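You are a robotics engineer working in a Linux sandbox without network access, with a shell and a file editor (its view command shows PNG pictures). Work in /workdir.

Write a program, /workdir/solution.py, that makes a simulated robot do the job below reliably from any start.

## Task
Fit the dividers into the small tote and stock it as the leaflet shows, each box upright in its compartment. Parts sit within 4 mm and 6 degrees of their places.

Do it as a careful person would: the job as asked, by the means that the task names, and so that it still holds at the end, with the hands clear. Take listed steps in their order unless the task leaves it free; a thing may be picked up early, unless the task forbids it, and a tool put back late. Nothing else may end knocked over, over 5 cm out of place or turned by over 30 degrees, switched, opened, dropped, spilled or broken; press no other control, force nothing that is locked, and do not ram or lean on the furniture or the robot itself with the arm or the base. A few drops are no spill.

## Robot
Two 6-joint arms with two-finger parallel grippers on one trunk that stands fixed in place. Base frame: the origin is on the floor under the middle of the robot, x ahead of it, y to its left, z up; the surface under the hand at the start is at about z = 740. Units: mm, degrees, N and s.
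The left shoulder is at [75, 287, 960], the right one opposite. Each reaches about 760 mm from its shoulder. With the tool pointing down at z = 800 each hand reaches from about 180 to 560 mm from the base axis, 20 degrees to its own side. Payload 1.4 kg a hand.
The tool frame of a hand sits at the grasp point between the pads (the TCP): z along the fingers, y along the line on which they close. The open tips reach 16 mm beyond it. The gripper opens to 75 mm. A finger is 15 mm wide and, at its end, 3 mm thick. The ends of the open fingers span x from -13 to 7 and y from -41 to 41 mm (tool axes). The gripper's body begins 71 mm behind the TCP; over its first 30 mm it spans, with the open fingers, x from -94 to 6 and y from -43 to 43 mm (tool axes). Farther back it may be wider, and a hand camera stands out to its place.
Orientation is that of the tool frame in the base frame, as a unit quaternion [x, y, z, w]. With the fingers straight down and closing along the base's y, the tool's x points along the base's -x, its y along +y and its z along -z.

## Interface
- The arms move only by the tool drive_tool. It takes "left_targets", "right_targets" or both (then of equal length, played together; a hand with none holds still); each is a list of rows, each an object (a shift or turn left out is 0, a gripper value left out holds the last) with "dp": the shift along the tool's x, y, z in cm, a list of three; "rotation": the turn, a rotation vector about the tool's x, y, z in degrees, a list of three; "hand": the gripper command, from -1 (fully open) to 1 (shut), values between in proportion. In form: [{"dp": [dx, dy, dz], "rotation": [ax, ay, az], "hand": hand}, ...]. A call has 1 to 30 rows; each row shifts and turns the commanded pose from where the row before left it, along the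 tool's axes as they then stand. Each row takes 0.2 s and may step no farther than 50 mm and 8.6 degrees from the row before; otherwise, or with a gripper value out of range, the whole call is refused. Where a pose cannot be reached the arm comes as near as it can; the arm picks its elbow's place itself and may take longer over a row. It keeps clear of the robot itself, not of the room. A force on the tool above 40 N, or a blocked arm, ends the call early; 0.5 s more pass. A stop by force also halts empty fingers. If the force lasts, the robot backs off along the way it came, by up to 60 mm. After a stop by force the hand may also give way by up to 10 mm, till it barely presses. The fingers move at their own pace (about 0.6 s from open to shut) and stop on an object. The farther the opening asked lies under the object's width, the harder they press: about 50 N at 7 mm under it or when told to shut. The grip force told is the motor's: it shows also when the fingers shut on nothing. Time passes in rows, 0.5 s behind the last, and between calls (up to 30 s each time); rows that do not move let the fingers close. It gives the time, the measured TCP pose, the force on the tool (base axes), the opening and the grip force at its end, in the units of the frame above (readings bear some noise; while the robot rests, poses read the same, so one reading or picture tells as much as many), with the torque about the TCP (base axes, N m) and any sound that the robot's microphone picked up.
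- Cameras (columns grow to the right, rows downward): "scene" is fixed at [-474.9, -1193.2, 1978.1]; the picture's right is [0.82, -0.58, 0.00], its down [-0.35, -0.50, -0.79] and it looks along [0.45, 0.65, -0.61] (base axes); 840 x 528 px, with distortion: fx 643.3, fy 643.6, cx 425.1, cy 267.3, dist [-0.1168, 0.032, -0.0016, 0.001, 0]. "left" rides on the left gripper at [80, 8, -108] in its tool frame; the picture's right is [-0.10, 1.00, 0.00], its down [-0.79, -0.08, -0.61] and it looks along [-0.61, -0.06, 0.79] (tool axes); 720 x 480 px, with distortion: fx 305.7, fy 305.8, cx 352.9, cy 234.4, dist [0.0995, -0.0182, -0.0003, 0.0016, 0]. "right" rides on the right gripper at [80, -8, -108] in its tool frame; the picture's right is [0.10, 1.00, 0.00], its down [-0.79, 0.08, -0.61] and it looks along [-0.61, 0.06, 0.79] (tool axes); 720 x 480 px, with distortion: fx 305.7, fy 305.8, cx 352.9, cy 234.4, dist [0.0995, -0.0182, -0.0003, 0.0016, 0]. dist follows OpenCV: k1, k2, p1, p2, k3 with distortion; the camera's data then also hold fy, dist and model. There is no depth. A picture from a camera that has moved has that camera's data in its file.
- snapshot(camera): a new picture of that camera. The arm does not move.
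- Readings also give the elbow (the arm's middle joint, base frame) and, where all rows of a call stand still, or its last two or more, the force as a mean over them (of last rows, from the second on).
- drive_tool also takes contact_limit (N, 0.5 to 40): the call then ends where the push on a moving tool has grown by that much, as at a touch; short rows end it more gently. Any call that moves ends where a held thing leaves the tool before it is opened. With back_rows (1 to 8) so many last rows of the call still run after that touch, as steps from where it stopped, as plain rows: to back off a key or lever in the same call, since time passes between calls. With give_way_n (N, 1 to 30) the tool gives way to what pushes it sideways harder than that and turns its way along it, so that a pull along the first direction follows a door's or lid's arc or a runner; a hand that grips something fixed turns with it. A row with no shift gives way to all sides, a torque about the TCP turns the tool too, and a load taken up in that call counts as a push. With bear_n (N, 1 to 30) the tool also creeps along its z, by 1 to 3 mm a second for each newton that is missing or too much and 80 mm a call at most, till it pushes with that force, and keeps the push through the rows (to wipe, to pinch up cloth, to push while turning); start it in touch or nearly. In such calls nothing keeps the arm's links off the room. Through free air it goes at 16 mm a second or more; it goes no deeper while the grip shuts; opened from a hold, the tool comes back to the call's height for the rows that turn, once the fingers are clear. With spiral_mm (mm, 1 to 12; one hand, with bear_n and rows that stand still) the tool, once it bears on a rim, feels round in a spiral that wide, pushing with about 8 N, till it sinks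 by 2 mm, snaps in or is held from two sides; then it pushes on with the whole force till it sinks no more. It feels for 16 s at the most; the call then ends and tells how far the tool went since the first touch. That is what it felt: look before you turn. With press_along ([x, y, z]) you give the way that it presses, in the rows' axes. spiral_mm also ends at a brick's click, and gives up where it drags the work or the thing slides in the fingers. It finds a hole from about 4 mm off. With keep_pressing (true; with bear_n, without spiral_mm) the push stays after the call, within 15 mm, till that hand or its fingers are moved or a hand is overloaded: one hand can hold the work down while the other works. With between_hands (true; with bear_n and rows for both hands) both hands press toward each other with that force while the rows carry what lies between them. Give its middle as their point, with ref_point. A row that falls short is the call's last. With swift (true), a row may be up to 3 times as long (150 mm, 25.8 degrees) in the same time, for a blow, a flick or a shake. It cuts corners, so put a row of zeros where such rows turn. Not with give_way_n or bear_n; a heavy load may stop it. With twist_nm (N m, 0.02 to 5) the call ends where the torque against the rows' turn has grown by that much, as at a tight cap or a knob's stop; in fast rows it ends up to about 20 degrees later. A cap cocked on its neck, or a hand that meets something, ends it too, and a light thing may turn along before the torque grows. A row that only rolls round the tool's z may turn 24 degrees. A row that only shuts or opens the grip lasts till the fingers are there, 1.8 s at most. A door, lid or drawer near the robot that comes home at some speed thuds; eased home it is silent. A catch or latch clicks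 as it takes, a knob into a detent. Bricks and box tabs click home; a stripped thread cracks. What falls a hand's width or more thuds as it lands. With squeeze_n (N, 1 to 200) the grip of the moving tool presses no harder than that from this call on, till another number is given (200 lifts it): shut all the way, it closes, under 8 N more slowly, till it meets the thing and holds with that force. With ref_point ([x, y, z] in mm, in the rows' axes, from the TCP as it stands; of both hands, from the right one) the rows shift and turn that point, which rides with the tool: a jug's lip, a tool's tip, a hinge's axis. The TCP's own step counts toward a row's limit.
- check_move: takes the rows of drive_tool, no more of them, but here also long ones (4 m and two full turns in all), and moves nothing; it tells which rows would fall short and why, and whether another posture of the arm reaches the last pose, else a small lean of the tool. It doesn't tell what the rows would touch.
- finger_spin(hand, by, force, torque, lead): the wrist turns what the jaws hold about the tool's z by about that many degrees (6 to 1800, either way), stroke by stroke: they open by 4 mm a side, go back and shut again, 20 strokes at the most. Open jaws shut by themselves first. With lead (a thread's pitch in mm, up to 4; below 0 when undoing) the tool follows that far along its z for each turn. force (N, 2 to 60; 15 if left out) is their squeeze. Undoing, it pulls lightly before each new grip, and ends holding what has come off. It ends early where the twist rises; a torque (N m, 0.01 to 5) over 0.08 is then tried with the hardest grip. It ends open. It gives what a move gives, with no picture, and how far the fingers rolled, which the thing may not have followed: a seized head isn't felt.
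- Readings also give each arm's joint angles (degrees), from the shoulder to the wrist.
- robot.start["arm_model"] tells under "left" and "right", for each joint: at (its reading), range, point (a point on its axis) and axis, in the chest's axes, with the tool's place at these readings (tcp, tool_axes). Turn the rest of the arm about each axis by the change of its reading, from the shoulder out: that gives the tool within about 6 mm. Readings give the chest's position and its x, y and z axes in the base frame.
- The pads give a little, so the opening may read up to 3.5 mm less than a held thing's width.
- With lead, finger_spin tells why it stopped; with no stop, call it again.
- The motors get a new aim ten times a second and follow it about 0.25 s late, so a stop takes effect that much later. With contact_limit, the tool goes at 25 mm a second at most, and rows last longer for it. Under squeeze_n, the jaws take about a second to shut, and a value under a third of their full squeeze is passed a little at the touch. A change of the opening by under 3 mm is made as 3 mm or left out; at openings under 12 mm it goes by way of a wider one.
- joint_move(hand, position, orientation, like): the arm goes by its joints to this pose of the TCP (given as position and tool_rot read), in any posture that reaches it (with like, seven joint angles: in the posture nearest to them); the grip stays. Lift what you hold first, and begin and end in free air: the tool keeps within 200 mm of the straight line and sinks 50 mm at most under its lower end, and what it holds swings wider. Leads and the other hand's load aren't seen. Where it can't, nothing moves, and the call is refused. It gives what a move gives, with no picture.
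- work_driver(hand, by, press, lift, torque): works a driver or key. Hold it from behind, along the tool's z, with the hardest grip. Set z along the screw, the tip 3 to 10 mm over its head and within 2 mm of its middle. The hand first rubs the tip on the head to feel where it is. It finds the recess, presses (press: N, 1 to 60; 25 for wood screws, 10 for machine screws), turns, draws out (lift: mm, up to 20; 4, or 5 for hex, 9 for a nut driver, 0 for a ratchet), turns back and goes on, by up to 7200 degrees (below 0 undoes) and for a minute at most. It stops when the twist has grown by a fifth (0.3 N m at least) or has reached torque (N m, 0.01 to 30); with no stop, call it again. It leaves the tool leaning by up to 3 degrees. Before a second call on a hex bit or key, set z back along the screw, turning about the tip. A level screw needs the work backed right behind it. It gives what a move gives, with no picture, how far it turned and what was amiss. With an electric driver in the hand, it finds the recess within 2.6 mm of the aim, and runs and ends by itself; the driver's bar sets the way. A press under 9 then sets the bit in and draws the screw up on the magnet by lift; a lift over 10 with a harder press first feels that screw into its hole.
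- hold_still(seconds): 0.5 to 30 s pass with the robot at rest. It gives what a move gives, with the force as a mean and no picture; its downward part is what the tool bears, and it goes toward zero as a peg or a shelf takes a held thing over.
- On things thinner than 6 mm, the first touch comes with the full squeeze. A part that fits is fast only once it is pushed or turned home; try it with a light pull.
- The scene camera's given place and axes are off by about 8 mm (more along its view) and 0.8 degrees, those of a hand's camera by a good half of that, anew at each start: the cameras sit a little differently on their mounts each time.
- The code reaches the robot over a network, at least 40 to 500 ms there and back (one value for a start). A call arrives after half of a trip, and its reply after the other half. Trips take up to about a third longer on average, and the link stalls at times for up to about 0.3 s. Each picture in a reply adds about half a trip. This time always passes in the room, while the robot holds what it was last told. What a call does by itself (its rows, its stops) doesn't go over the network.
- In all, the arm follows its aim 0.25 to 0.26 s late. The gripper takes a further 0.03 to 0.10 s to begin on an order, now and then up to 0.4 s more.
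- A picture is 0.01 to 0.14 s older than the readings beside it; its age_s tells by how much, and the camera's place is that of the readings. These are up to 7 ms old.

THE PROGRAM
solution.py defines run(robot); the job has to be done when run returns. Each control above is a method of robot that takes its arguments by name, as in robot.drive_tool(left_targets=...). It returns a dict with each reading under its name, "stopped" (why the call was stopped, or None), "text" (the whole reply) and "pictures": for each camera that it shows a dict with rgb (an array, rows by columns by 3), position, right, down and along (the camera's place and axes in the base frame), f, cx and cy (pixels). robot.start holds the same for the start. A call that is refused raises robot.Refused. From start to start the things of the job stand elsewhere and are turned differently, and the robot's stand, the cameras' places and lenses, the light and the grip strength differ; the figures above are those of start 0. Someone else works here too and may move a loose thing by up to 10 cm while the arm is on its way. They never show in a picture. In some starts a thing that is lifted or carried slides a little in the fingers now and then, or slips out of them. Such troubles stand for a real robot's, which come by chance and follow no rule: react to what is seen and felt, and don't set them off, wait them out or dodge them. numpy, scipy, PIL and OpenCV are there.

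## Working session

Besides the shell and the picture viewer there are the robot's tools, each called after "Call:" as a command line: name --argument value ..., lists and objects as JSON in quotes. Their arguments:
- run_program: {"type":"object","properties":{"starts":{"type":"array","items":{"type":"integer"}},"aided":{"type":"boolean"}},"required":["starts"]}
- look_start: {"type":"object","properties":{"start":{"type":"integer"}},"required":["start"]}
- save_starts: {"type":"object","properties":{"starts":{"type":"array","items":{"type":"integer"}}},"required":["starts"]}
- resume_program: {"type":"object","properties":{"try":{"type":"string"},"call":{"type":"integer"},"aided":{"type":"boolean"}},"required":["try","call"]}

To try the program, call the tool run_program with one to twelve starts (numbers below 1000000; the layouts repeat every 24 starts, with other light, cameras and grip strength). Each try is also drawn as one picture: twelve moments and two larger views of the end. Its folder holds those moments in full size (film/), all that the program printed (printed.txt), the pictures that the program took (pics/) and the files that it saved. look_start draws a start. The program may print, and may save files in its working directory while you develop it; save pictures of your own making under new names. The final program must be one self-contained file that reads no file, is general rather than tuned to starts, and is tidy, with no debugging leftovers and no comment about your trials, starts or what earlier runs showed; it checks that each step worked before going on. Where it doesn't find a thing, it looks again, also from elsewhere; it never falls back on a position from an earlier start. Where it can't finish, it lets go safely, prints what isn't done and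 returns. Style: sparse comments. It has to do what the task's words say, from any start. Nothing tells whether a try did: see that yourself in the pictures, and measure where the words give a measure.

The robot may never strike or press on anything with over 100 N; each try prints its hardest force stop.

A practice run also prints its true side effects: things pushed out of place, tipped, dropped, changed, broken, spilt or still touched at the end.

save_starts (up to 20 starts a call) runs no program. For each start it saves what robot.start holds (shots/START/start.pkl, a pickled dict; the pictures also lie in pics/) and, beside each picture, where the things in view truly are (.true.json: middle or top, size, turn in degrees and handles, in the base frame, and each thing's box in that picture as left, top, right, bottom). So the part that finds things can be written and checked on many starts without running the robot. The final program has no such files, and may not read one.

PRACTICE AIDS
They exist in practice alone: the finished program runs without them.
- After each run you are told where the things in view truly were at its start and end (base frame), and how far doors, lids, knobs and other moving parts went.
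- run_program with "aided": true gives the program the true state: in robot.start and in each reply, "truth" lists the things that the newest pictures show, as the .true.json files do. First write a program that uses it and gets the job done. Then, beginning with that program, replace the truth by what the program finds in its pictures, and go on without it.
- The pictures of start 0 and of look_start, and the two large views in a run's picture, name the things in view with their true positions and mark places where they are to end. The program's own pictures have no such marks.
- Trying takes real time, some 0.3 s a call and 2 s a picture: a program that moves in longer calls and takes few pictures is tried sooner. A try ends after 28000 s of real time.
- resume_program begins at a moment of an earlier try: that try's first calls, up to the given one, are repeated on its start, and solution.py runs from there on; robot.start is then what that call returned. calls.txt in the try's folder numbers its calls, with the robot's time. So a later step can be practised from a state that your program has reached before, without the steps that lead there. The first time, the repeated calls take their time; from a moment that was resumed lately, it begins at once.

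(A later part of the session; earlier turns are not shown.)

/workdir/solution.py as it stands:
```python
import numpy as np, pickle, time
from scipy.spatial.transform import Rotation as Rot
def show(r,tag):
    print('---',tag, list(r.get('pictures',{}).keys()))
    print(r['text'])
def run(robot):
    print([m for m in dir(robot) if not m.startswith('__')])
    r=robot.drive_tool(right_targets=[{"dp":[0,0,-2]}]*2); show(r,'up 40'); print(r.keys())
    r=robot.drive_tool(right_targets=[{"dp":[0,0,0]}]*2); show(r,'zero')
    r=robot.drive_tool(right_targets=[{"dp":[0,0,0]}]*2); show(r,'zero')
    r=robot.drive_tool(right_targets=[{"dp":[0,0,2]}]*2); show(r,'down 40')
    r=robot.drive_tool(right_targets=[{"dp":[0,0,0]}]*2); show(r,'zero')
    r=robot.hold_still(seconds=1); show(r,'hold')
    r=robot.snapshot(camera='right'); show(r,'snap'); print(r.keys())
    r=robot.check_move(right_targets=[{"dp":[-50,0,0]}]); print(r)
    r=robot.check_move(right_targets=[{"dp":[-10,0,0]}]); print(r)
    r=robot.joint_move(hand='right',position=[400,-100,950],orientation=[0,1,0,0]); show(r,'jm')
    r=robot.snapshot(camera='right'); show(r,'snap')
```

```bash
cd /workdir; mkdir -p src; cat > src/exp_base.py <<'E'
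import numpy as np, pickle, time
from scipy.spatial.transform import Rotation as Rot
LOG=[]
def down(yaw=0,pitch=0,roll=0):
    return (Rot.from_euler('z',yaw,degrees=True)*Rot.from_euler('y',-pitch,degrees=True)*Rot.from_euler('x',roll,degrees=True)).as_matrix()@np.diag([-1.,1,-1])
class Arm:
    def __init__(s,robot,side):
        s.robot=robot; s.side=side; s.r=robot.start
        s.p,s.R=s.read()
    def read(s):
        return np.array(s.r[s.side+'_position'],float),Rot.from_quat(s.r[s.side+'_tool_rot']).as_matrix()
    def go(s,p=None,R=None,hand=None,step=30,rstep=8,extra=0,**kw):
        p=s.p if p is None else np.array(p,float); R=s.R if R is None else R
        rv=Rot.from_matrix(s.R.T@R).as_rotvec(degrees=True)
        n=int(max(1,np.ceil(np.linalg.norm(p-s.p)/step),np.ceil(np.linalg.norm(rv)/rstep)))
        rows=[];Rc=s.R.copy()
        for i in range(n):
            row={'dp':(Rc.T@(p-s.p)/n/10).tolist(),'rotation':(rv/n).tolist()}
            if hand is not None: row['hand']=hand
            rows.append(row); Rc=Rc@Rot.from_rotvec(rv/n,degrees=True).as_matrix()
        rows+=[{'dp':[0,0,0]}]*extra
        for i in range(0,len(rows),30):
            s.r=s.robot.drive_tool(**{s.side+'_targets':rows[i:i+30]},**kw)
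        s.p,s.R=p,R
        q,Q=s.read()
        LOG.append(dict(kind='go',side=s.side,p=p,R=R,r={k:v for k,v in s.r.items() if k not in('pictures','truth','text')}))
        print(s.side,'cmd',p.round(1),'err',(q-p).round(1),'rot',Rot.from_matrix(Q@R.T).as_rotvec(degrees=True).round(1),'J',s.r[s.side+'_joint angles'],'F',s.r[s.side+'_contact_force'],s.r['stopped'] or '')
    def snap(s,cam=None):
        r=s.robot.snapshot(camera=cam or s.side)
        LOG.append(dict(kind='snap',side=s.side,cam=cam or s.side,pic=r['pictures'][cam or s.side],truth=r.get('truth'),r={k:v for k,v in s.r.items() if k not in('pictures','truth','text')}))
        return r['pictures'][cam or s.side]
def save(robot):
    pickle.dump(dict(log=LOG,start={k:v for k,v in robot.start.items()}),open('log.pkl','wb'))
E
cat src/exp_base.py > solution.py; cat >> solution.py <<'E'
def run(robot):
    R=Arm(robot,'right'); L=Arm(robot,'left')
    try:
        R.go([400,-160,960],down(0))
        for i in range(8): R.go(R.p+[0,1,0])
        for i in range(8): R.go(R.p+[1,0,0])
        R.go([450,-132,930],down(88)); R.snap()
        R.go([480,-70,830],down(88)); R.snap()
        R.go([470,-40,800],down(88,0)); R.snap()
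        R.go([450,-132,900],down(88))
        R.go([450,-132,900],down(0)); R.snap()
        R.go([430,-132,900],down(-75)); R.snap()
        R.go([450,-210,820],down(-75)); R.snap()
        R.go([430,-132,900],down(-75))
        R.go([340,-170,900],down(0,-10)); R.snap()
        R.go([260,-170,900],down(0,-10)); R.snap()
        R.go([210,-190,860],down(13,0)); R.snap()
        R.go([260,-190,900],down(103,0)); R.snap()
        R.go([300,-350,980],down(0,0))
        L.go([400,200,920],down(-17,0)); L.snap()
        L.go([430,180,860],down(-17,10)); L.snap()
        L.go([430,180,920],down(-17,0))
        L.go([510,160,880],down(-107,0)); L.snap()
        L.go([510,160,880],down(73,0)); L.snap()
    finally:
        save(robot)
E
```

```text
(no output)
```

Call:
run_program --starts '[7]' --aided true

```text
start 7: the program ran to its end; ended at 51 s after 49 calls; force stops 0; side effects: none; picture: runs/005_start7/film.png
truly, at the start (base frame, mm): small tote middle [447.0, -132.0, 775.0], turned -92.0 degrees; long divider middle [238.0, -187.0, 776.0], turned -77.0 degrees; long divider middle [281.0, -177.0, 776.0], turned -77.0 degrees; short divider middle [468.0, 174.0, 776.0], turned -107.0 degrees; short divider middle [510.0, 161.0, 776.0], turned -107.0 degrees; short divider middle [552.0, 148.0, 776.0], turned -107.0 degrees; candle bulb box middle [339.0, -633.0, 788.0], turned 45.0 degrees; candle bulb box middle [260.0, 277.0, 788.0], turned -162.0 degrees; gauze box middle [405.0, -340.0, 787.0], turned -69.0 degrees; loose tea box middle [242.0, -429.0, 786.0], turned 35.0 degrees; hand cream box middle [697.0, -537.0, 784.0], turned 7.0 degrees; ear plug box middle [473.0, -535.0, 783.0], turned -95.0 degrees; loose tea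 box middle [355.0, 197.0, 786.0], turned -76.0 degrees; hand cream box middle [698.0, -456.0, 784.0], turned -103.0 degrees; ear plug box middle [514.0, -349.0, 783.0], turned 96.0 degrees; small battery box middle [392.0, -443.0, 782.0], turned 117.0 degrees
truly, at the end (base frame, mm): small tote middle [447.0, -132.0, 775.0], turned -92.0 degrees; long divider middle [238.0, -187.0, 776.0], turned -77.0 degrees; long divider middle [281.0, -177.0, 776.0], turned -77.0 degrees; short divider middle [468.0, 174.0, 776.0], turned -107.0 degrees; short divider middle [510.0, 161.0, 776.0], turned -107.0 degrees; short divider middle [552.0, 148.0, 776.0], turned -107.0 degrees; candle bulb box middle [339.0, -633.0, 788.0], turned 45.0 degrees; candle bulb box middle [260.0, 277.0, 788.0], turned -162.0 degrees; gauze box middle [405.0, -340.0, 787.0], turned -69.0 degrees; loose tea box middle [242.0, -429.0, 786.0], turned 35.0 degrees; hand cream box middle [697.0, -537.0, 784.0], turned 7.0 degrees; ear plug box middle [473.0, -535.0, 783.0], turned -95.0 degrees; loose tea box middle [355.0, 197.0, 786.0], turned -76.0 degrees; hand cream box middle [698.0, -456.0, 784.0], turned -103.0 degrees; ear plug box middle [514.0, -349.0, 783.0], turned 96.0 degrees; small battery box middle [392.0, -443.0, 782.0], turned 117.0 degrees
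 [ 0.6 -0.3 -0.2] J [20.6, 33.1, 0.0, 65.9, 80.5, 89.6, 20.8] F [-4.2, -1.2, -1.1] 
right cmd [ 450. -132.  930.] err [-0.2 -1.2  2.6] rot [ 0.3 -0.2 -0.8] J [28.2, 40.8, 0.0, 59.9, 79.1, 89.8, -59.1] F [1.7, -0.1, 1.1] 
right cmd [480. -70. 830.] err [ 1.4 -4.2  3.9] rot [0.1 0.2 0.1] J [32.4, 60.9, 0.0, 46.1, 73.2, 89.7, -55.5] F [-7.7, -5.3, -1.4] 
right cmd [470. -40. 800.] err [ 1.8 -1.7  4.1] rot [0.3 0.2 0.1] J [36.1, 65.8, 0.0, 43.4, 70.8, 89.7, -52.0] F [-5.1, -4.4, 0.1] 
right cmd [ 450. -132.  900.] err [ 2.   4.  -6.2] rot [ 0.2 -0.  -0.3] J [28.7, 42.2, 0.0, 66.4, 71.3, 89.8, -59.1] F [4.4, 3.5, 0.4] 
right cmd [ 450. -132.  900.] err [-1.6  0.2 -4.3] rot [-0.1  0.5  0.5] J [21.3, 47.3, 0.0, 57.2, 76.0, 89.9, 20.8] F [6.7, 4.0, 0.5] 
right cmd [ 430. -132.  900.] err [ 0.8 -0.2 -2.3] rot [0.  0.4 0.2] J [18.1, 31.1, 0.0, 83.6, 65.7, 89.9, 92.9] F [4.5, 1.1, 0.2] 
right cmd [ 450. -210.  820.] err [2.1 2.9 4.9] rot [ 0.1 -1.1 -0.5] J [7.1, 35.8, 0.0, 93.5, 49.7, 90.1, 82.5] F [-0.3, 0.8, 0.7] 
right cmd [ 430. -132.  900.] err [-3.4 -0.4 -6.5] rot [-0.3  0.8 -0. ] J [18.3, 30.7, 0.0, 85.2, 64.9, 89.9, 93.3] F [2.5, -0.7, -2.1] 
right cmd [ 340. -170.  900.] err [ 2.8  0.7 -2.6] rot [-0.1 -0.  -0.7] J [20.1, 28.6, 0.0, 90.1, 70.7, 86.6, 20.6] F [1.9, 0.5, -0.6] 
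right cmd [ 260. -170.  900.] err [2.  0.1 0.3] rot [-0.4  0.2  0.2] J [25.6, 13.2, 0.0, 110.9, 65.3, 86.1, 25.1] F [3.1, 1.4, 0.1] 
right cmd [ 210. -190.  860.] err [0.4 1.1 0. ] rot [ 0.3  0.4 -0.9] J [31.5, -2.5, 0.0, 135.5, 47.1, 89.5, 19.4] F [2.3, 0.7, 1.2] 
right cmd [ 260. -190.  900.] err [-1.3 -0.9 -3.9] rot [-0.   0.3 -0.7] J [38.7, -2.7, 0.0, 126.7, 56.3, 89.9, -63.5] F [1.2, 0.1, -0.7] 
right cmd [ 300. -350.  980.] err [-2.  -0.5  0.4] rot [-0.5 -0.5  0.7] J [-9.8, 2.7, 0.0, 101.7, 75.2, 90.4, -10.5] F [-4.0, 0.4, -2.9] 
left cmd [400. 200. 920.] err [-3.9  0.9  1.1] rot [ 0.1  0.3 -0.1] J [16.5, 28.3, 0.0, 82.5, 69.4, 90.0, -0.6] F [-5.5, 2.5, -1.7] 
left cmd [430. 180. 860.] err [1.9 0.8 6.4] rot [-0.2 -0.6  0.1] J [17.8, 29.4, 0.0, 92.7, 47.1, 90.1, 0.8] F [-0.1, 0.3, 1.6] 
left cmd [430. 180. 920.] err [-2.8  1.8  0.5] rot [-0.  -0.2 -0.1] J [17.8, 36.3, 0.0, 70.0, 73.3, 90.0, 0.7] F [-5.6, 1.8, -2.0] 
left cmd [510. 160. 880.] err [-3.6  1.3  4.8] rot [0.2 0.1 0.6] J [22.6, 48.9, 0.0, 56.8, 74.5, 90.1, -83.8] F [-7.8, 2.8, -0.6] 
left cmd [510. 160. 880.] err [-2.1 -2.1  3.3] rot [   0.7   -0.5 -118. ] J [19.9, 65.5, 0.0, 25.7, 88.1, 90.1, -25.1] F [-4.8, 2.1, -0.9]
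```

```bash
cd /workdir/runs/005_start7; ls . pics; head -18 printed.txt; cat > /workdir/tmp/mm.py <<'E'
import sys,cv2,numpy as np
out=sys.argv[1]; cols=int(sys.argv[2]); sc=float(sys.argv[3])
ims=[]
for f in sys.argv[4:]:
    im=cv2.imread(f); im=cv2.resize(im,(int(720*sc),int(480*sc)),interpolation=cv2.INTER_CUBIC if sc>1 else cv2.INTER_AREA)
    cv2.putText(im,f.split('/')[-1][:-4],(5,20),0,.6,(0,255,255),1); ims.append(im)
while len(ims)%cols: ims.append(np.zeros_like(ims[0]))
cv2.imwrite(out,np.vstack([np.hstack(ims[i:i+cols]) for i in range(0,len(ims),cols)]))
E
f=($(ls pics/*.png | grep -v 000_)); python3 /workdir/tmp/mm.py /workdir/tmp/a.png 2 1.1 ${f[@]:0:6};  python3 /workdir/tmp/mm.py /workdir/tmp/b.png 2 1.1 ${f[@]:6:8}
```

```text
.:
calls.txt
film
film.png
log.pkl
pics
printed.txt
solution.py

pics:
000_left.json
000_left.png
000_right.json
000_right.png
000_scene.json
000_scene.png
022_right.json
022_right.png
024_right.json
024_right.png
026_right.json
026_right.png
030_right.json
030_right.png
032_right.json
032_right.png
034_right.json
034_right.png
038_right.json
038_right.png
040_right.json
040_right.png
043_right.json
043_right.png
045_right.json
045_right.png
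049_left.json
049_left.png
051_left.json
051_left.png
055_left.json
055_left.png
057_left.json
057_left.png
right cmd [ 400. -160.  960.] err [-0.5 -0.8  0.2] rot [ 0.6 -0.3  0. ] J [19.8, 30.6, 0.0, 70.1, 78.9, 89.6, 19.8] F [-5.7, -1.9, -3.3] 
right cmd [ 400. -159.  960.] err [ 0.4 -1.3  0.5] rot [ 0.6 -0.3  0. ] J [19.8, 30.8, 0.0, 69.8, 79.0, 89.6, 19.8] F [-3.5, -2.1, -1.2] 
right cmd [ 400. -158.  960.] err [ 0.2 -0.9  0.6] rot [ 0.6 -0.3 -0.1] J [20.0, 30.9, 0.0, 69.5, 79.1, 89.6, 20.0] F [-5.6, -3.0, -2.7] 
right cmd [ 400. -157.  960.] err [ 0.4 -0.8  1. ] rot [ 0.6 -0.3 -0.1] J [20.1, 31.0, 0.0, 69.2, 79.2, 89.6, 20.2] F [-4.5, -2.0, -0.9] 
right cmd [ 400. -156.  960.] err [ 0.5 -1.7  1. ] rot [ 0.6 -0.3  0. ] J [20.1, 31.0, 0.0, 69.2, 79.2, 89.6, 20.2] F [-3.0, -1.9, -2.0] 
right cmd [ 400. -155.  960.] err [ 0.1 -1.2  0.9] rot [ 0.6 -0.3  0. ] J [20.4, 31.1, 0.0, 69.2, 79.2, 89.6, 20.4] F [-1.1, -0.2, -0.9] 
right cmd [ 400. -154.  960.] err [ 0.2 -1.6  1. ] rot [ 0.6 -0.3 -0.1] J [20.4, 31.1, 0.0, 69.2, 79.2, 89.6, 20.5] F [-2.0, -1.8, -1.5] 
right cmd [ 400. -153.  960.] err [-0.2 -1.1  1. ] rot [ 0.6 -0.3  0. ] J [20.6, 31.2, 0.0, 68.9, 79.4, 89.6, 20.7] F [-3.5, -1.8, -1.0] 
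right cmd [ 400. -152.  960.] err [ 0.5 -1.7  1.3] rot [ 0.6 -0.3  0. ] J [20.7, 31.4, 0.0, 68.5, 79.6, 89.6, 20.7] F [-2.9, -1.7, -1.4] 
right cmd [ 401. -152.  960.] err [-0.8 -1.3  1.5] rot [ 0.6 -0.2  0. ] J [20.7, 31.4, 0.0, 68.5, 79.6, 89.6, 20.8] F [-3.9, -1.3, -1.5] 
right cmd [ 402. -152.  960.] err [-0.9 -1.   2.2] rot [ 0.6 -0.3  0. ] J [20.7, 31.7, 0.0, 68.0, 79.8, 89.6, 20.8] F [-4.6, -0.8, -2.2] 
right cmd [ 403. -152.  960.] err [-0.8 -0.3  1.6] rot [ 0.6 -0.3 -0.1] J [20.7, 32.0, 0.0, 67.6, 79.9, 89.6, 20.8] F [-3.1, -1.7, -0.4] 
right cmd [ 404. -152.  960.] err [-1.8 -0.2  1.6] rot [ 0.6 -0.3  0. ] J [20.7, 32.0, 0.0, 67.6, 79.9, 89.6, 20.8] F [-4.9, -1.8, -2.1] 
right cmd [ 405. -152.  960.] err [-1.3  0.3  1.1] rot [ 0.6 -0.3  0. ] J [20.7, 32.4, 0.0, 67.1, 80.0, 89.6, 20.8] F [-4.0, -1.8, -1.1] 
right cmd [ 406. -152.  960.] err [-1.3 -0.4  1. ] rot [ 0.6 -0.3 -0.1] J [20.6, 32.7, 0.0, 66.7, 80.2, 89.6, 20.8] F [-5.1, -2.0, -2.8] 
right cmd [ 407. -152.  960.] err [-1.5  0.   1.4] rot [ 0.5 -0.3 -0.2] J [20.6, 32.9, 0.0, 66.3, 80.4, 89.6, 20.8] F [-4.3, -2.0, -1.0] 
right cmd [ 408. -152.  960.] err [-1.4  0.1  1.7] rot [ 0.6 -0.3 -0.2] J [20.6, 33.1, 0.0, 65.9, 80.5, 89.6, 20.8] F [-4.2, -1.2, -1.1] 
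right cmd [ 450. -132.  930.] err [-0.2 -1.2  2.6] rot [ 0.3 -0.2 -0.8] J [28.2, 40.8, 0.0, 59.9, 79.1, 89.8, -59.1] F [1.7, -0.1, 1.1] 
```

View /workdir/tmp/a.png

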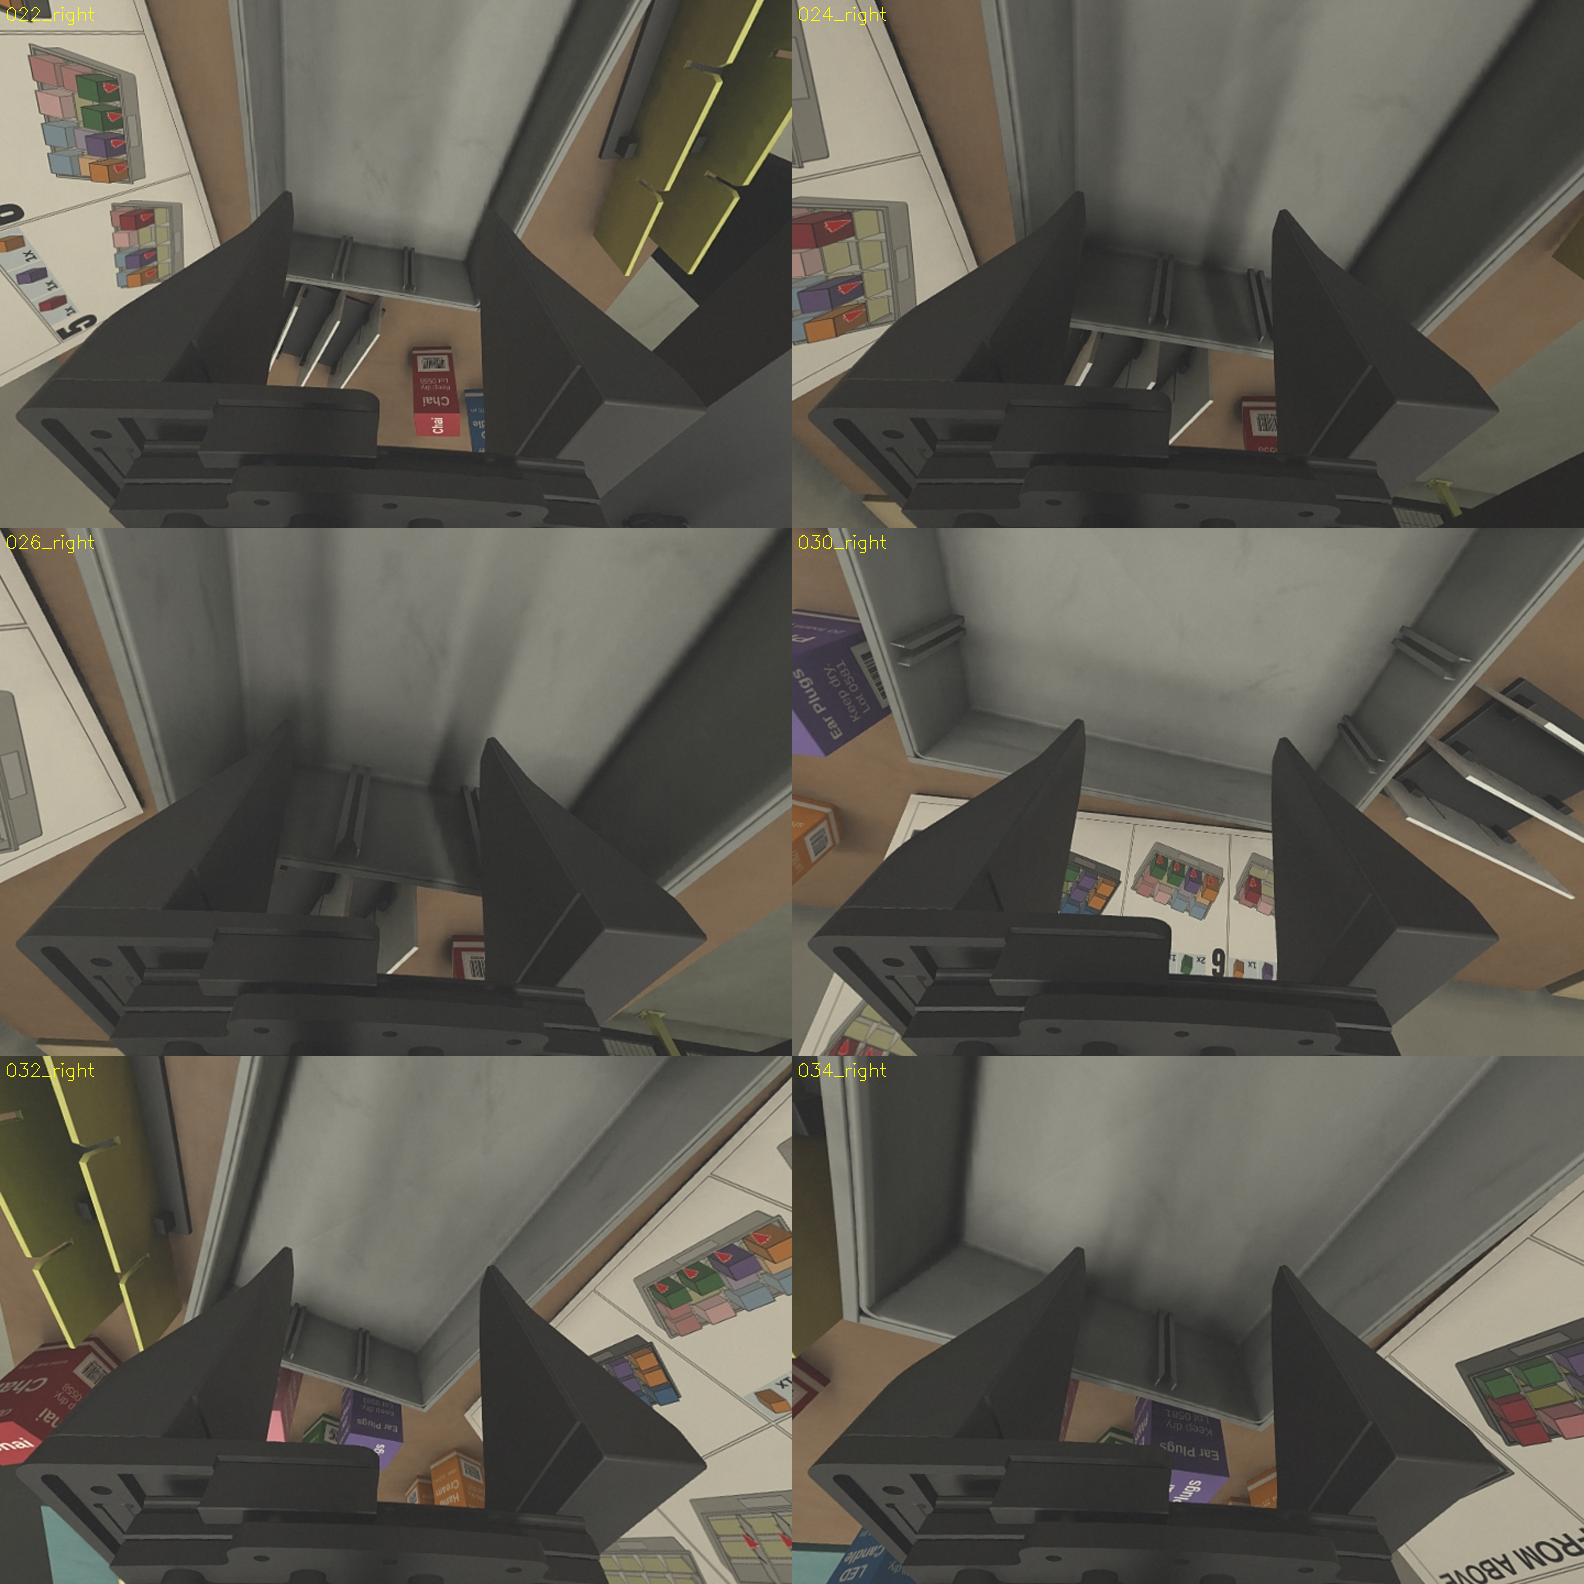

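View /workdir/tmp/b.png

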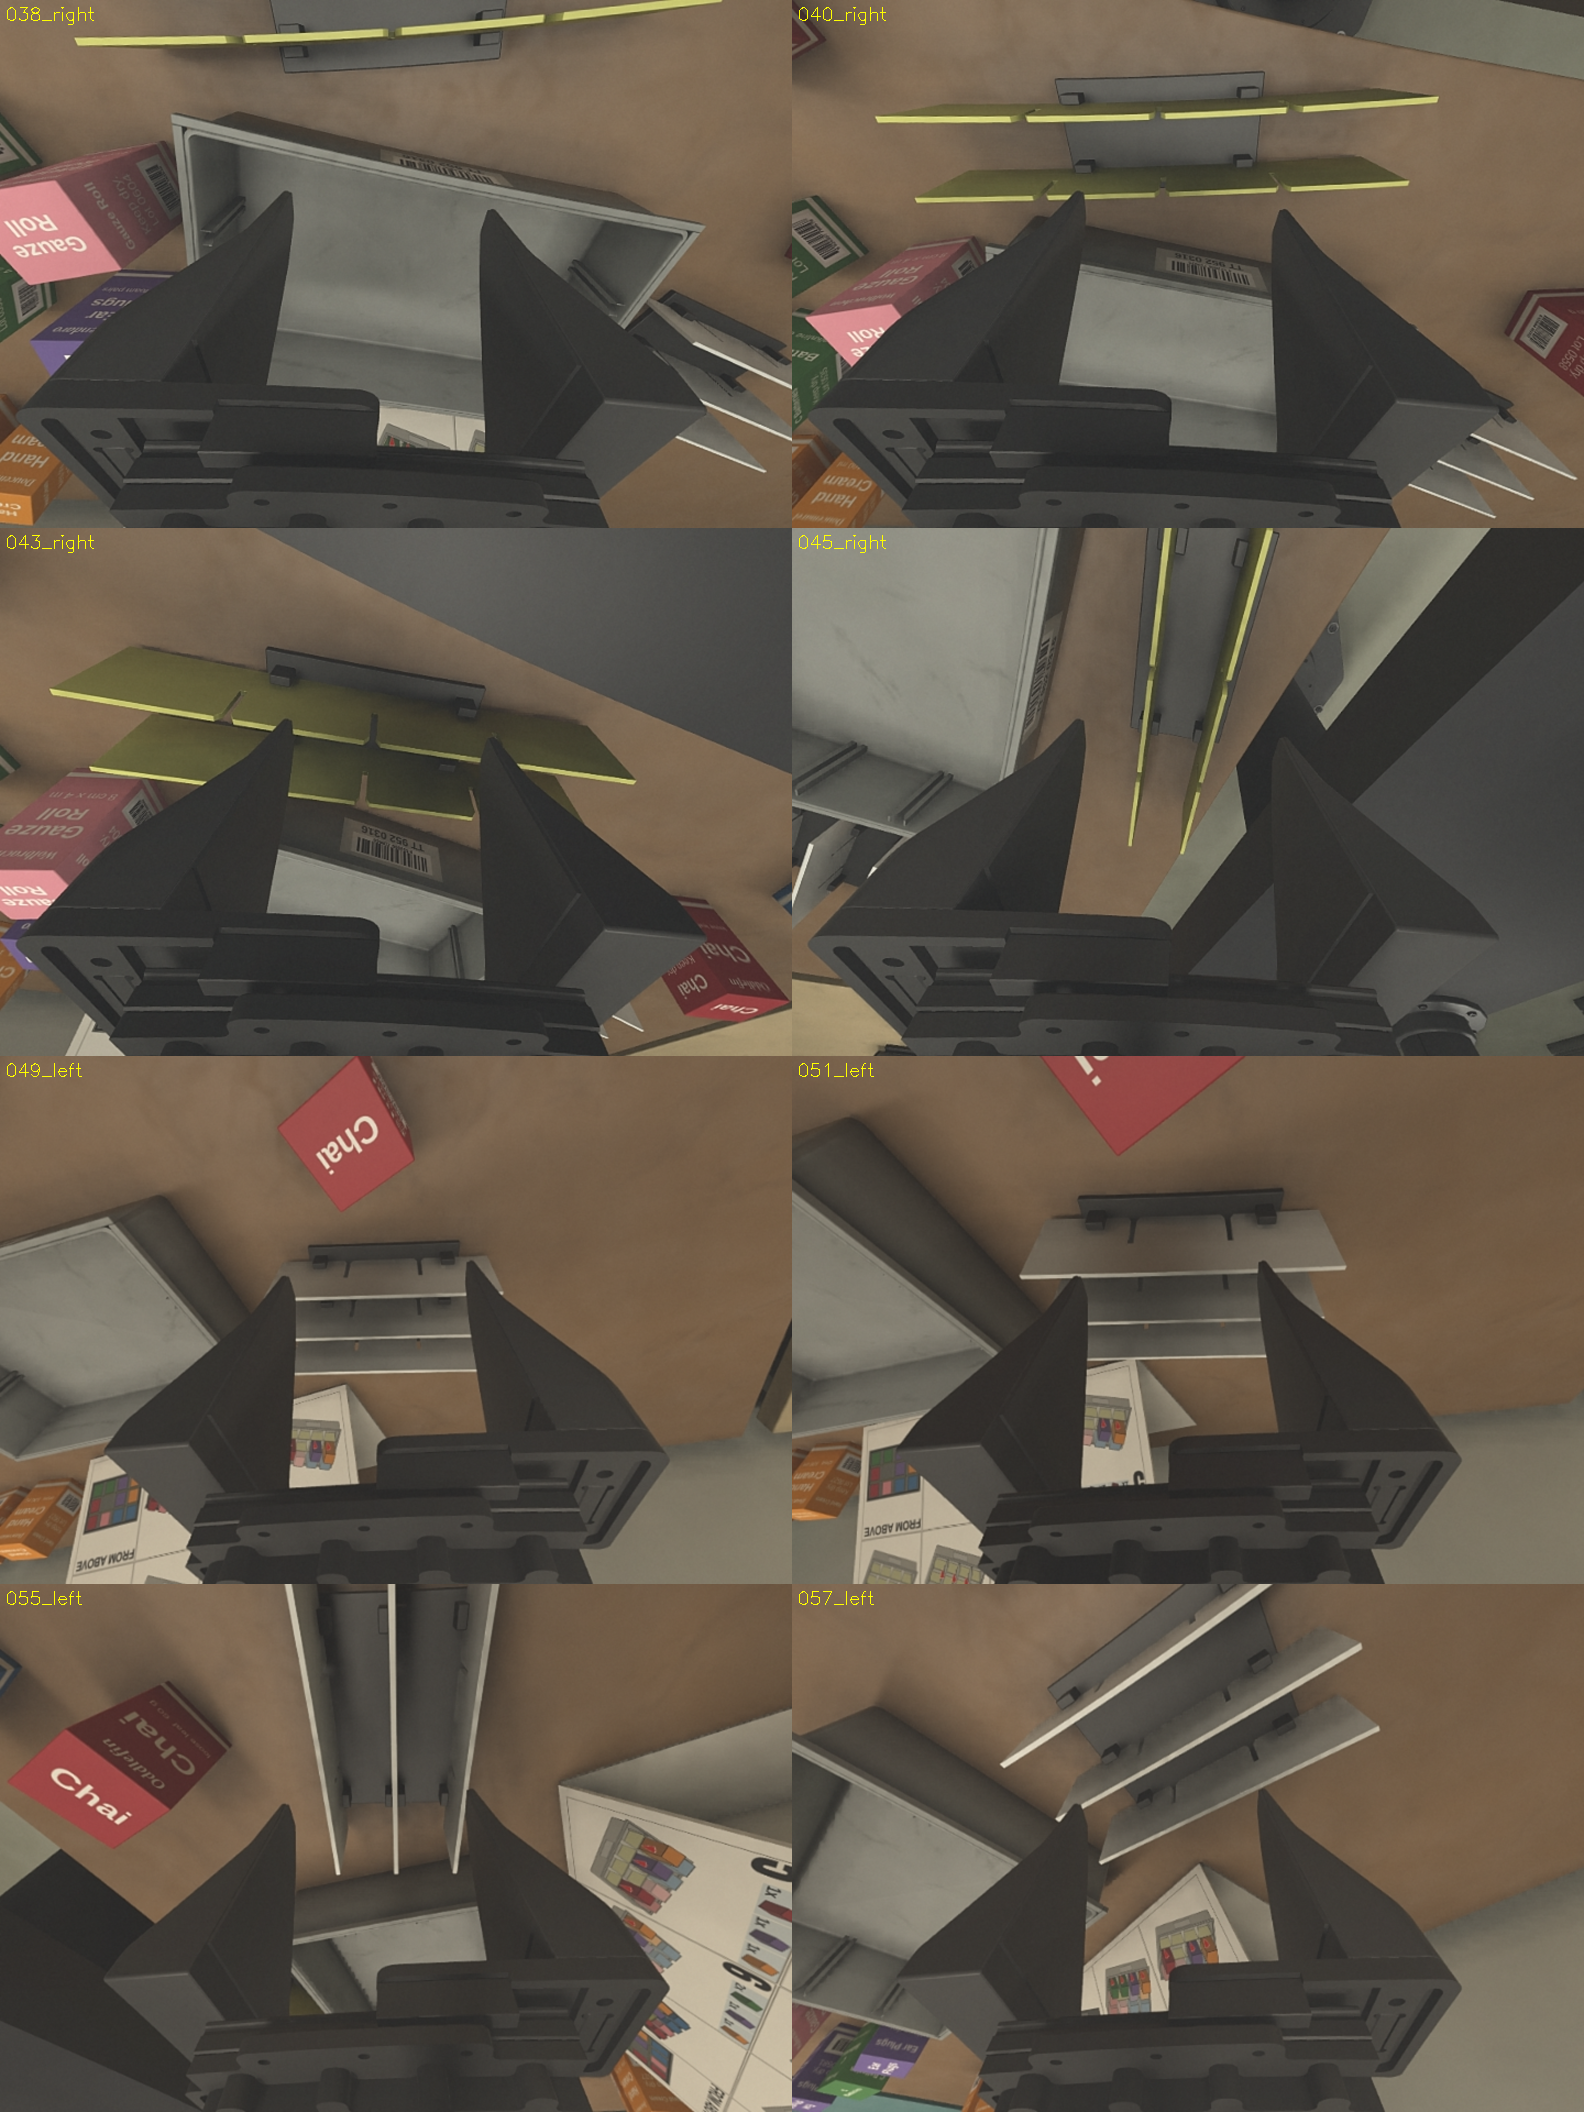

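```bash
cd /workdir; cat > tmp/zoom.py <<'E'
import sys,cv2,numpy as np
# zoom.py out cols size  file:x:y:w ...
out=sys.argv[1]; cols=int(sys.argv[2]); S=int(sys.argv[3]); ims=[]
for a in sys.argv[4:]:
    f,x,y,w=a.split(':'); x,y,w=int(x),int(y),int(w)
    im=cv2.imread(f); im=cv2.copyMakeBorder(im,w,w,w,w,cv2.BORDER_CONSTANT)
    c=im[y+w-w//2:y+w+w//2,x+w-w//2:x+w+w//2].astype(np.float32)
    lo,hi=np.percentile(c,[1,99.5]); c=np.clip((c-lo)/(hi-lo+1e-6)*255,0,255).astype(np.uint8)
    ims.append(cv2.resize(c,(S,S),interpolation=cv2.INTER_CUBIC))
while len(ims)%cols: ims.append(np.zeros_like(ims[0]))
cv2.imwrite(out,np.vstack([np.hstack(ims[i:i+cols]) for i in range(0,len(ims),cols)]))
E
P=runs/005_start7/pics; python3 tmp/zoom.py tmp/a.png 3 500 $P/026_right.png:320:265:110 $P/030_right.png:115:110:100 $P/030_right.png:580:115:100 $P/034_right.png:70:230:100 $P/038_right.png:180:130:70 $P/034_right.png:380:290:120
```

```text
(no output)
```

View /workdir/tmp/a.png

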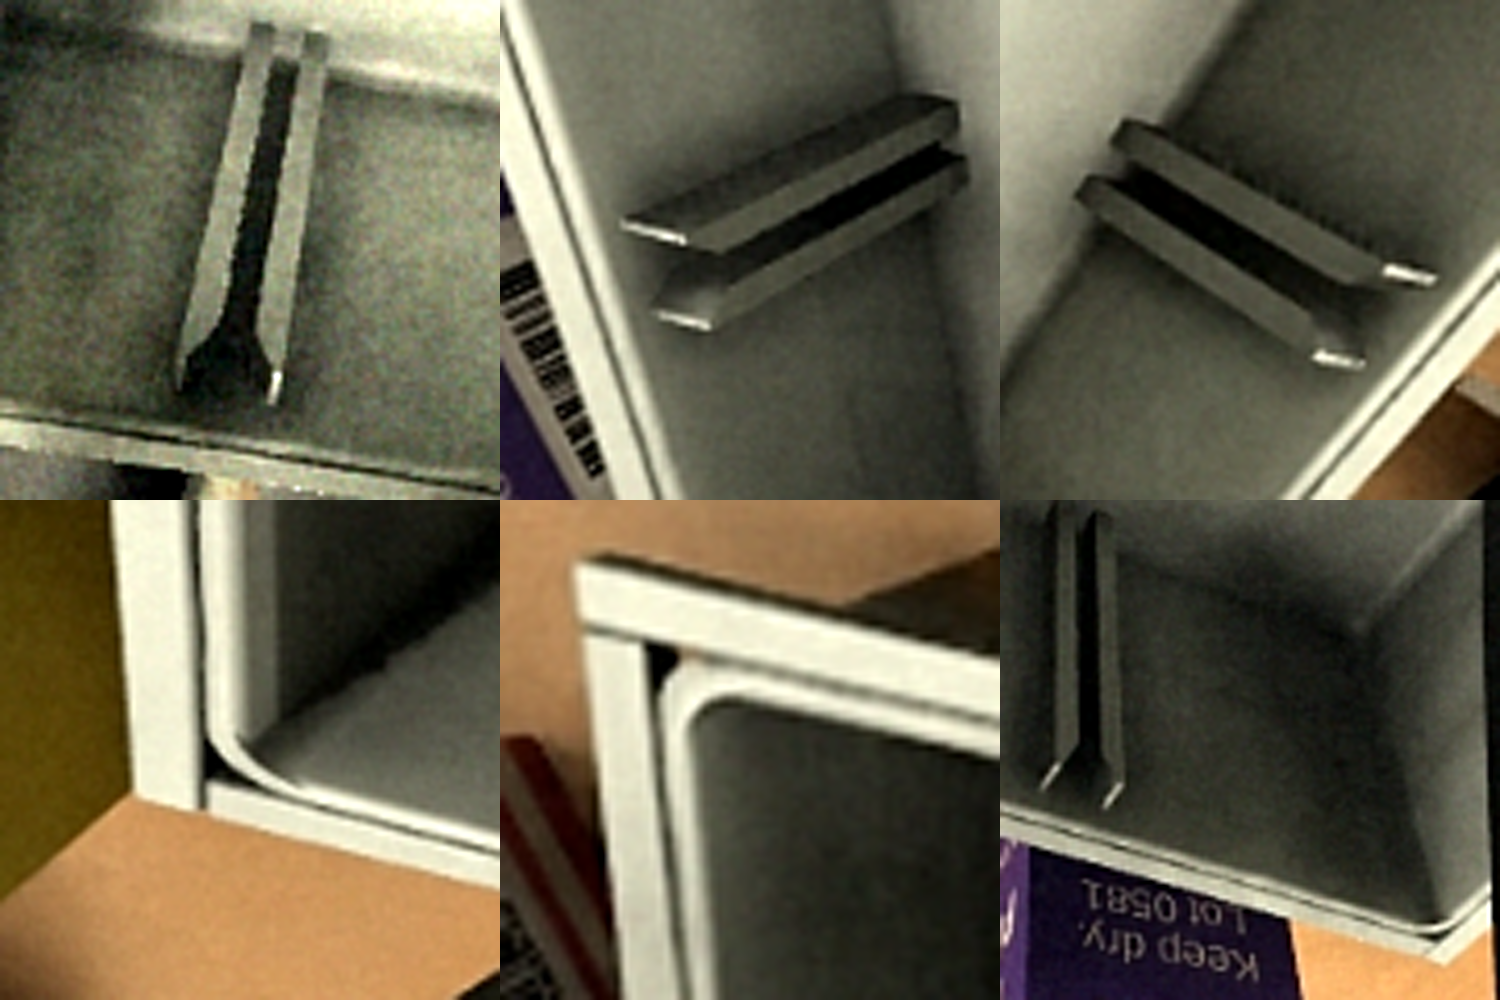

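```bash
cd /workdir; cat > tmp/kin0.py <<'E'
import pickle,numpy as np
from scipy.spatial.transform import Rotation as Rot
np.set_printoptions(precision=2,suppress=True,linewidth=200)
for s in (0,1,5,9,12):
    d=pickle.load(open(f'shots/{s}/start.pkl','rb'))
    for side in('left','right'):
        m=d['arm_model'][side]; P=np.array(m['point']);A=np.array(m['axis']);T=np.array(m['tool_axes']).T
        # wrist centre
        M=sum(np.eye(3)-np.outer(A[i],A[i]) for i in(5,6)); b=sum((np.eye(3)-np.outer(A[i],A[i]))@P[i] for i in (5,6)); W=np.linalg.solve(M,b)
        pic=d['pictures'][side]; Rt=Rot.from_quat(d[side+'_tool_rot']).as_matrix()
        Rc=np.array([pic['right'],pic['down'],pic['along']]).T
        print(s,side,P[0],np.linalg.norm(P[1,:2]-P[0,:2]).round(2),np.linalg.norm(P[3]-P[1]).round(2),np.linalg.norm(P[4]-P[3]).round(2),np.linalg.norm(W-P[4]).round(2),T.T@(m['tcp']-W),T.T@A[6],np.array(m['tcp'])+d['chest position']-d[side+'_position'],'cam',Rt.T@(pic['position']-d[side+'_position']),Rot.from_matrix(Rt.T@Rc).as_rotvec(degrees=True),pic['f'],pic['cx'],pic['cy'],pic['dist'])
E
python3 tmp/kin0.py
cat > tmp/ov0.py <<'E'
import pickle,numpy as np,cv2,sys
from scipy.spatial.transform import Rotation as Rot
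d=pickle.load(open('runs/005_start7/log.pkl','rb'))
th=d['start']['truth']
def proj(p,P):
    R=np.array([p['right'],p['down'],p['along']]); q=(P-p['position'])@R.T
    ok=(q[:,2]>20)&(np.hypot(q[:,0],q[:,1])<1.6*q[:,2])
    uv,_=cv2.projectPoints(q,np.zeros(3),np.zeros(3),np.array([[p['f'],0,p['cx']],[0,p['fy'],p['cy']],[0,0,1]]),p['dist'])
    return uv[ok,0]
ims=[]
S=[l for l in d['log'] if l['kind']=='snap']
for i in (0,3,4,6,10,12):
    p=S[i]['pic']; im=p['rgb'].copy()
    for t in th:
        R=Rot.from_euler('z',t['yaw'],degrees=True).as_matrix(); h=np.array(t['size'])/2
        C=np.array([[-1,-1,1],[1,-1,1],[1,1,1],[-1,1,1],[-1,-1,1]])*h@R.T+t['centre']
        P=np.vstack([np.linspace(C[k],C[k+1],60) for k in range(4)])
        for u in proj(p,P): cv2.circle(im,tuple(np.round(u).astype(int).tolist()),1,(0,255,0),-1)
    ims.append(im)
cv2.imwrite('tmp/a.png',np.vstack([np.hstack(ims[i:i+2]) for i in (0,2,4)])[:,:,::-1])
E
python3 tmp/ov0.py; python3 -c "import cv2,scipy,numpy;print(cv2.__version__,scipy.__version__,numpy.__version__)"; pip list 2>/dev/null | head -40
```

```text
0 left [ 60.  300.  -40.9] 19.96 263.98 252.16 74.0 [ 44.04  -0.04 166.28] [-0. -0. -1.] [ 0.  -0.1  0. ] cam [  79.76    7.11 -108.21] [-28.46 -31.44  91.75] 305.7 352.9 234.4 [ 0.1  -0.02 -0.    0.    0.  ]
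0 right [  60.  -300.   -40.9] 20.0 264.01 252.26 73.99 [ 43.96  -0.02 166.3 ] [0. 0. 1.] [-0.2 -0.1  0.1] cam [  79.69   -7.95 -107.21] [-30.54 -27.66  81.19] 305.7 352.9 234.4 [ 0.1  -0.02 -0.    0.    0.  ]
1 left [ 60.  300.  -40.9] 19.98 264.0 252.22 73.99 [ 43.93  -0.06 166.34] [ 0.  0. -1.] [ 0.  -0.2 -0.1] cam [  79.3     7.43 -108.47] [-28.31 -31.49  91.72] 305.7 352.9 234.4 [ 0.1  -0.02 -0.    0.    0.  ]
1 right [  60.  -300.   -40.9] 19.95 264.03 252.28 73.98 [ 43.99   0.03 166.31] [-0. -0.  1.] [-0.1 -0.1  0.2] cam [  79.38   -7.99 -106.97] [-30.52 -27.78  81.09] 305.7 352.9 234.4 [ 0.1  -0.02 -0.    0.    0.  ]
5 left [ 60.  300.  -40.9] 20.02 264.04 252.25 73.96 [ 44.     0.   166.35] [ 0.  0. -1.] [ 0.2 -0.2 -0.2] cam [  80.15    7.32 -108.76] [-28.32 -31.39  91.78] 305.7 352.9 234.4 [ 0.1  -0.02 -0.    0.    0.  ]
5 right [  60.  -300.   -40.9] 19.98 263.97 252.24 74.04 [ 43.96  -0.01 166.25] [-0.  0.  1.] [ 0.1 -0.3 -0.2] cam [  79.79   -8.15 -106.6 ] [-30.54 -27.8   81.09] 305.7 352.9 234.4 [ 0.1  -0.02 -0.    0.    0.  ]
9 left [ 60.  300.  -40.9] 20.01 264.0 252.26 73.96 [ 43.94   0.01 166.29] [ 0.  0. -1.] [-0.1 -0.1  0.1] cam [  80.26    8.   -108.92] [-28.45 -31.27  91.65] 305.7 352.9 234.4 [ 0.1  -0.02 -0.    0.    0.  ]
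9 right [  60.  -300.   -40.9] 20.0 264.02 252.21 74.0 [ 43.96  -0.01 166.28] [ 0. -0.  1.] [-0.   0.  -0.1] cam [  79.74   -7.92 -106.77] [-30.55 -27.55  81.12] 305.7 352.9 234.4 [ 0.1  -0.02 -0.    0.    0.  ]
12 left [ 60.  300.  -40.9] 20.03 264.0 252.21 73.95 [ 43.95   0.04 166.27] [-0.  0. -1.] [ 0.1 -0.1  0.2] cam [  78.67    7.47 -108.7 ] [-28.34 -31.34  91.6 ] 305.7 352.9 234.4 [ 0.1  -0.02 -0.    0.    0.  ]
12 right [  60.  -300.   -40.9] 19.99 264.04 252.26 74.03 [ 44.     0.01 166.29] [-0.  0.  1.] [ 0.  -0.3  0.2] cam [  79.83   -8.3  -106.84] [-30.55 -27.74  81.04] 305.7 352.9 234.4 [ 0.1  -0.02 -0.    0.    0.  ]
4.12.0 1.16.1 2.3.5
```

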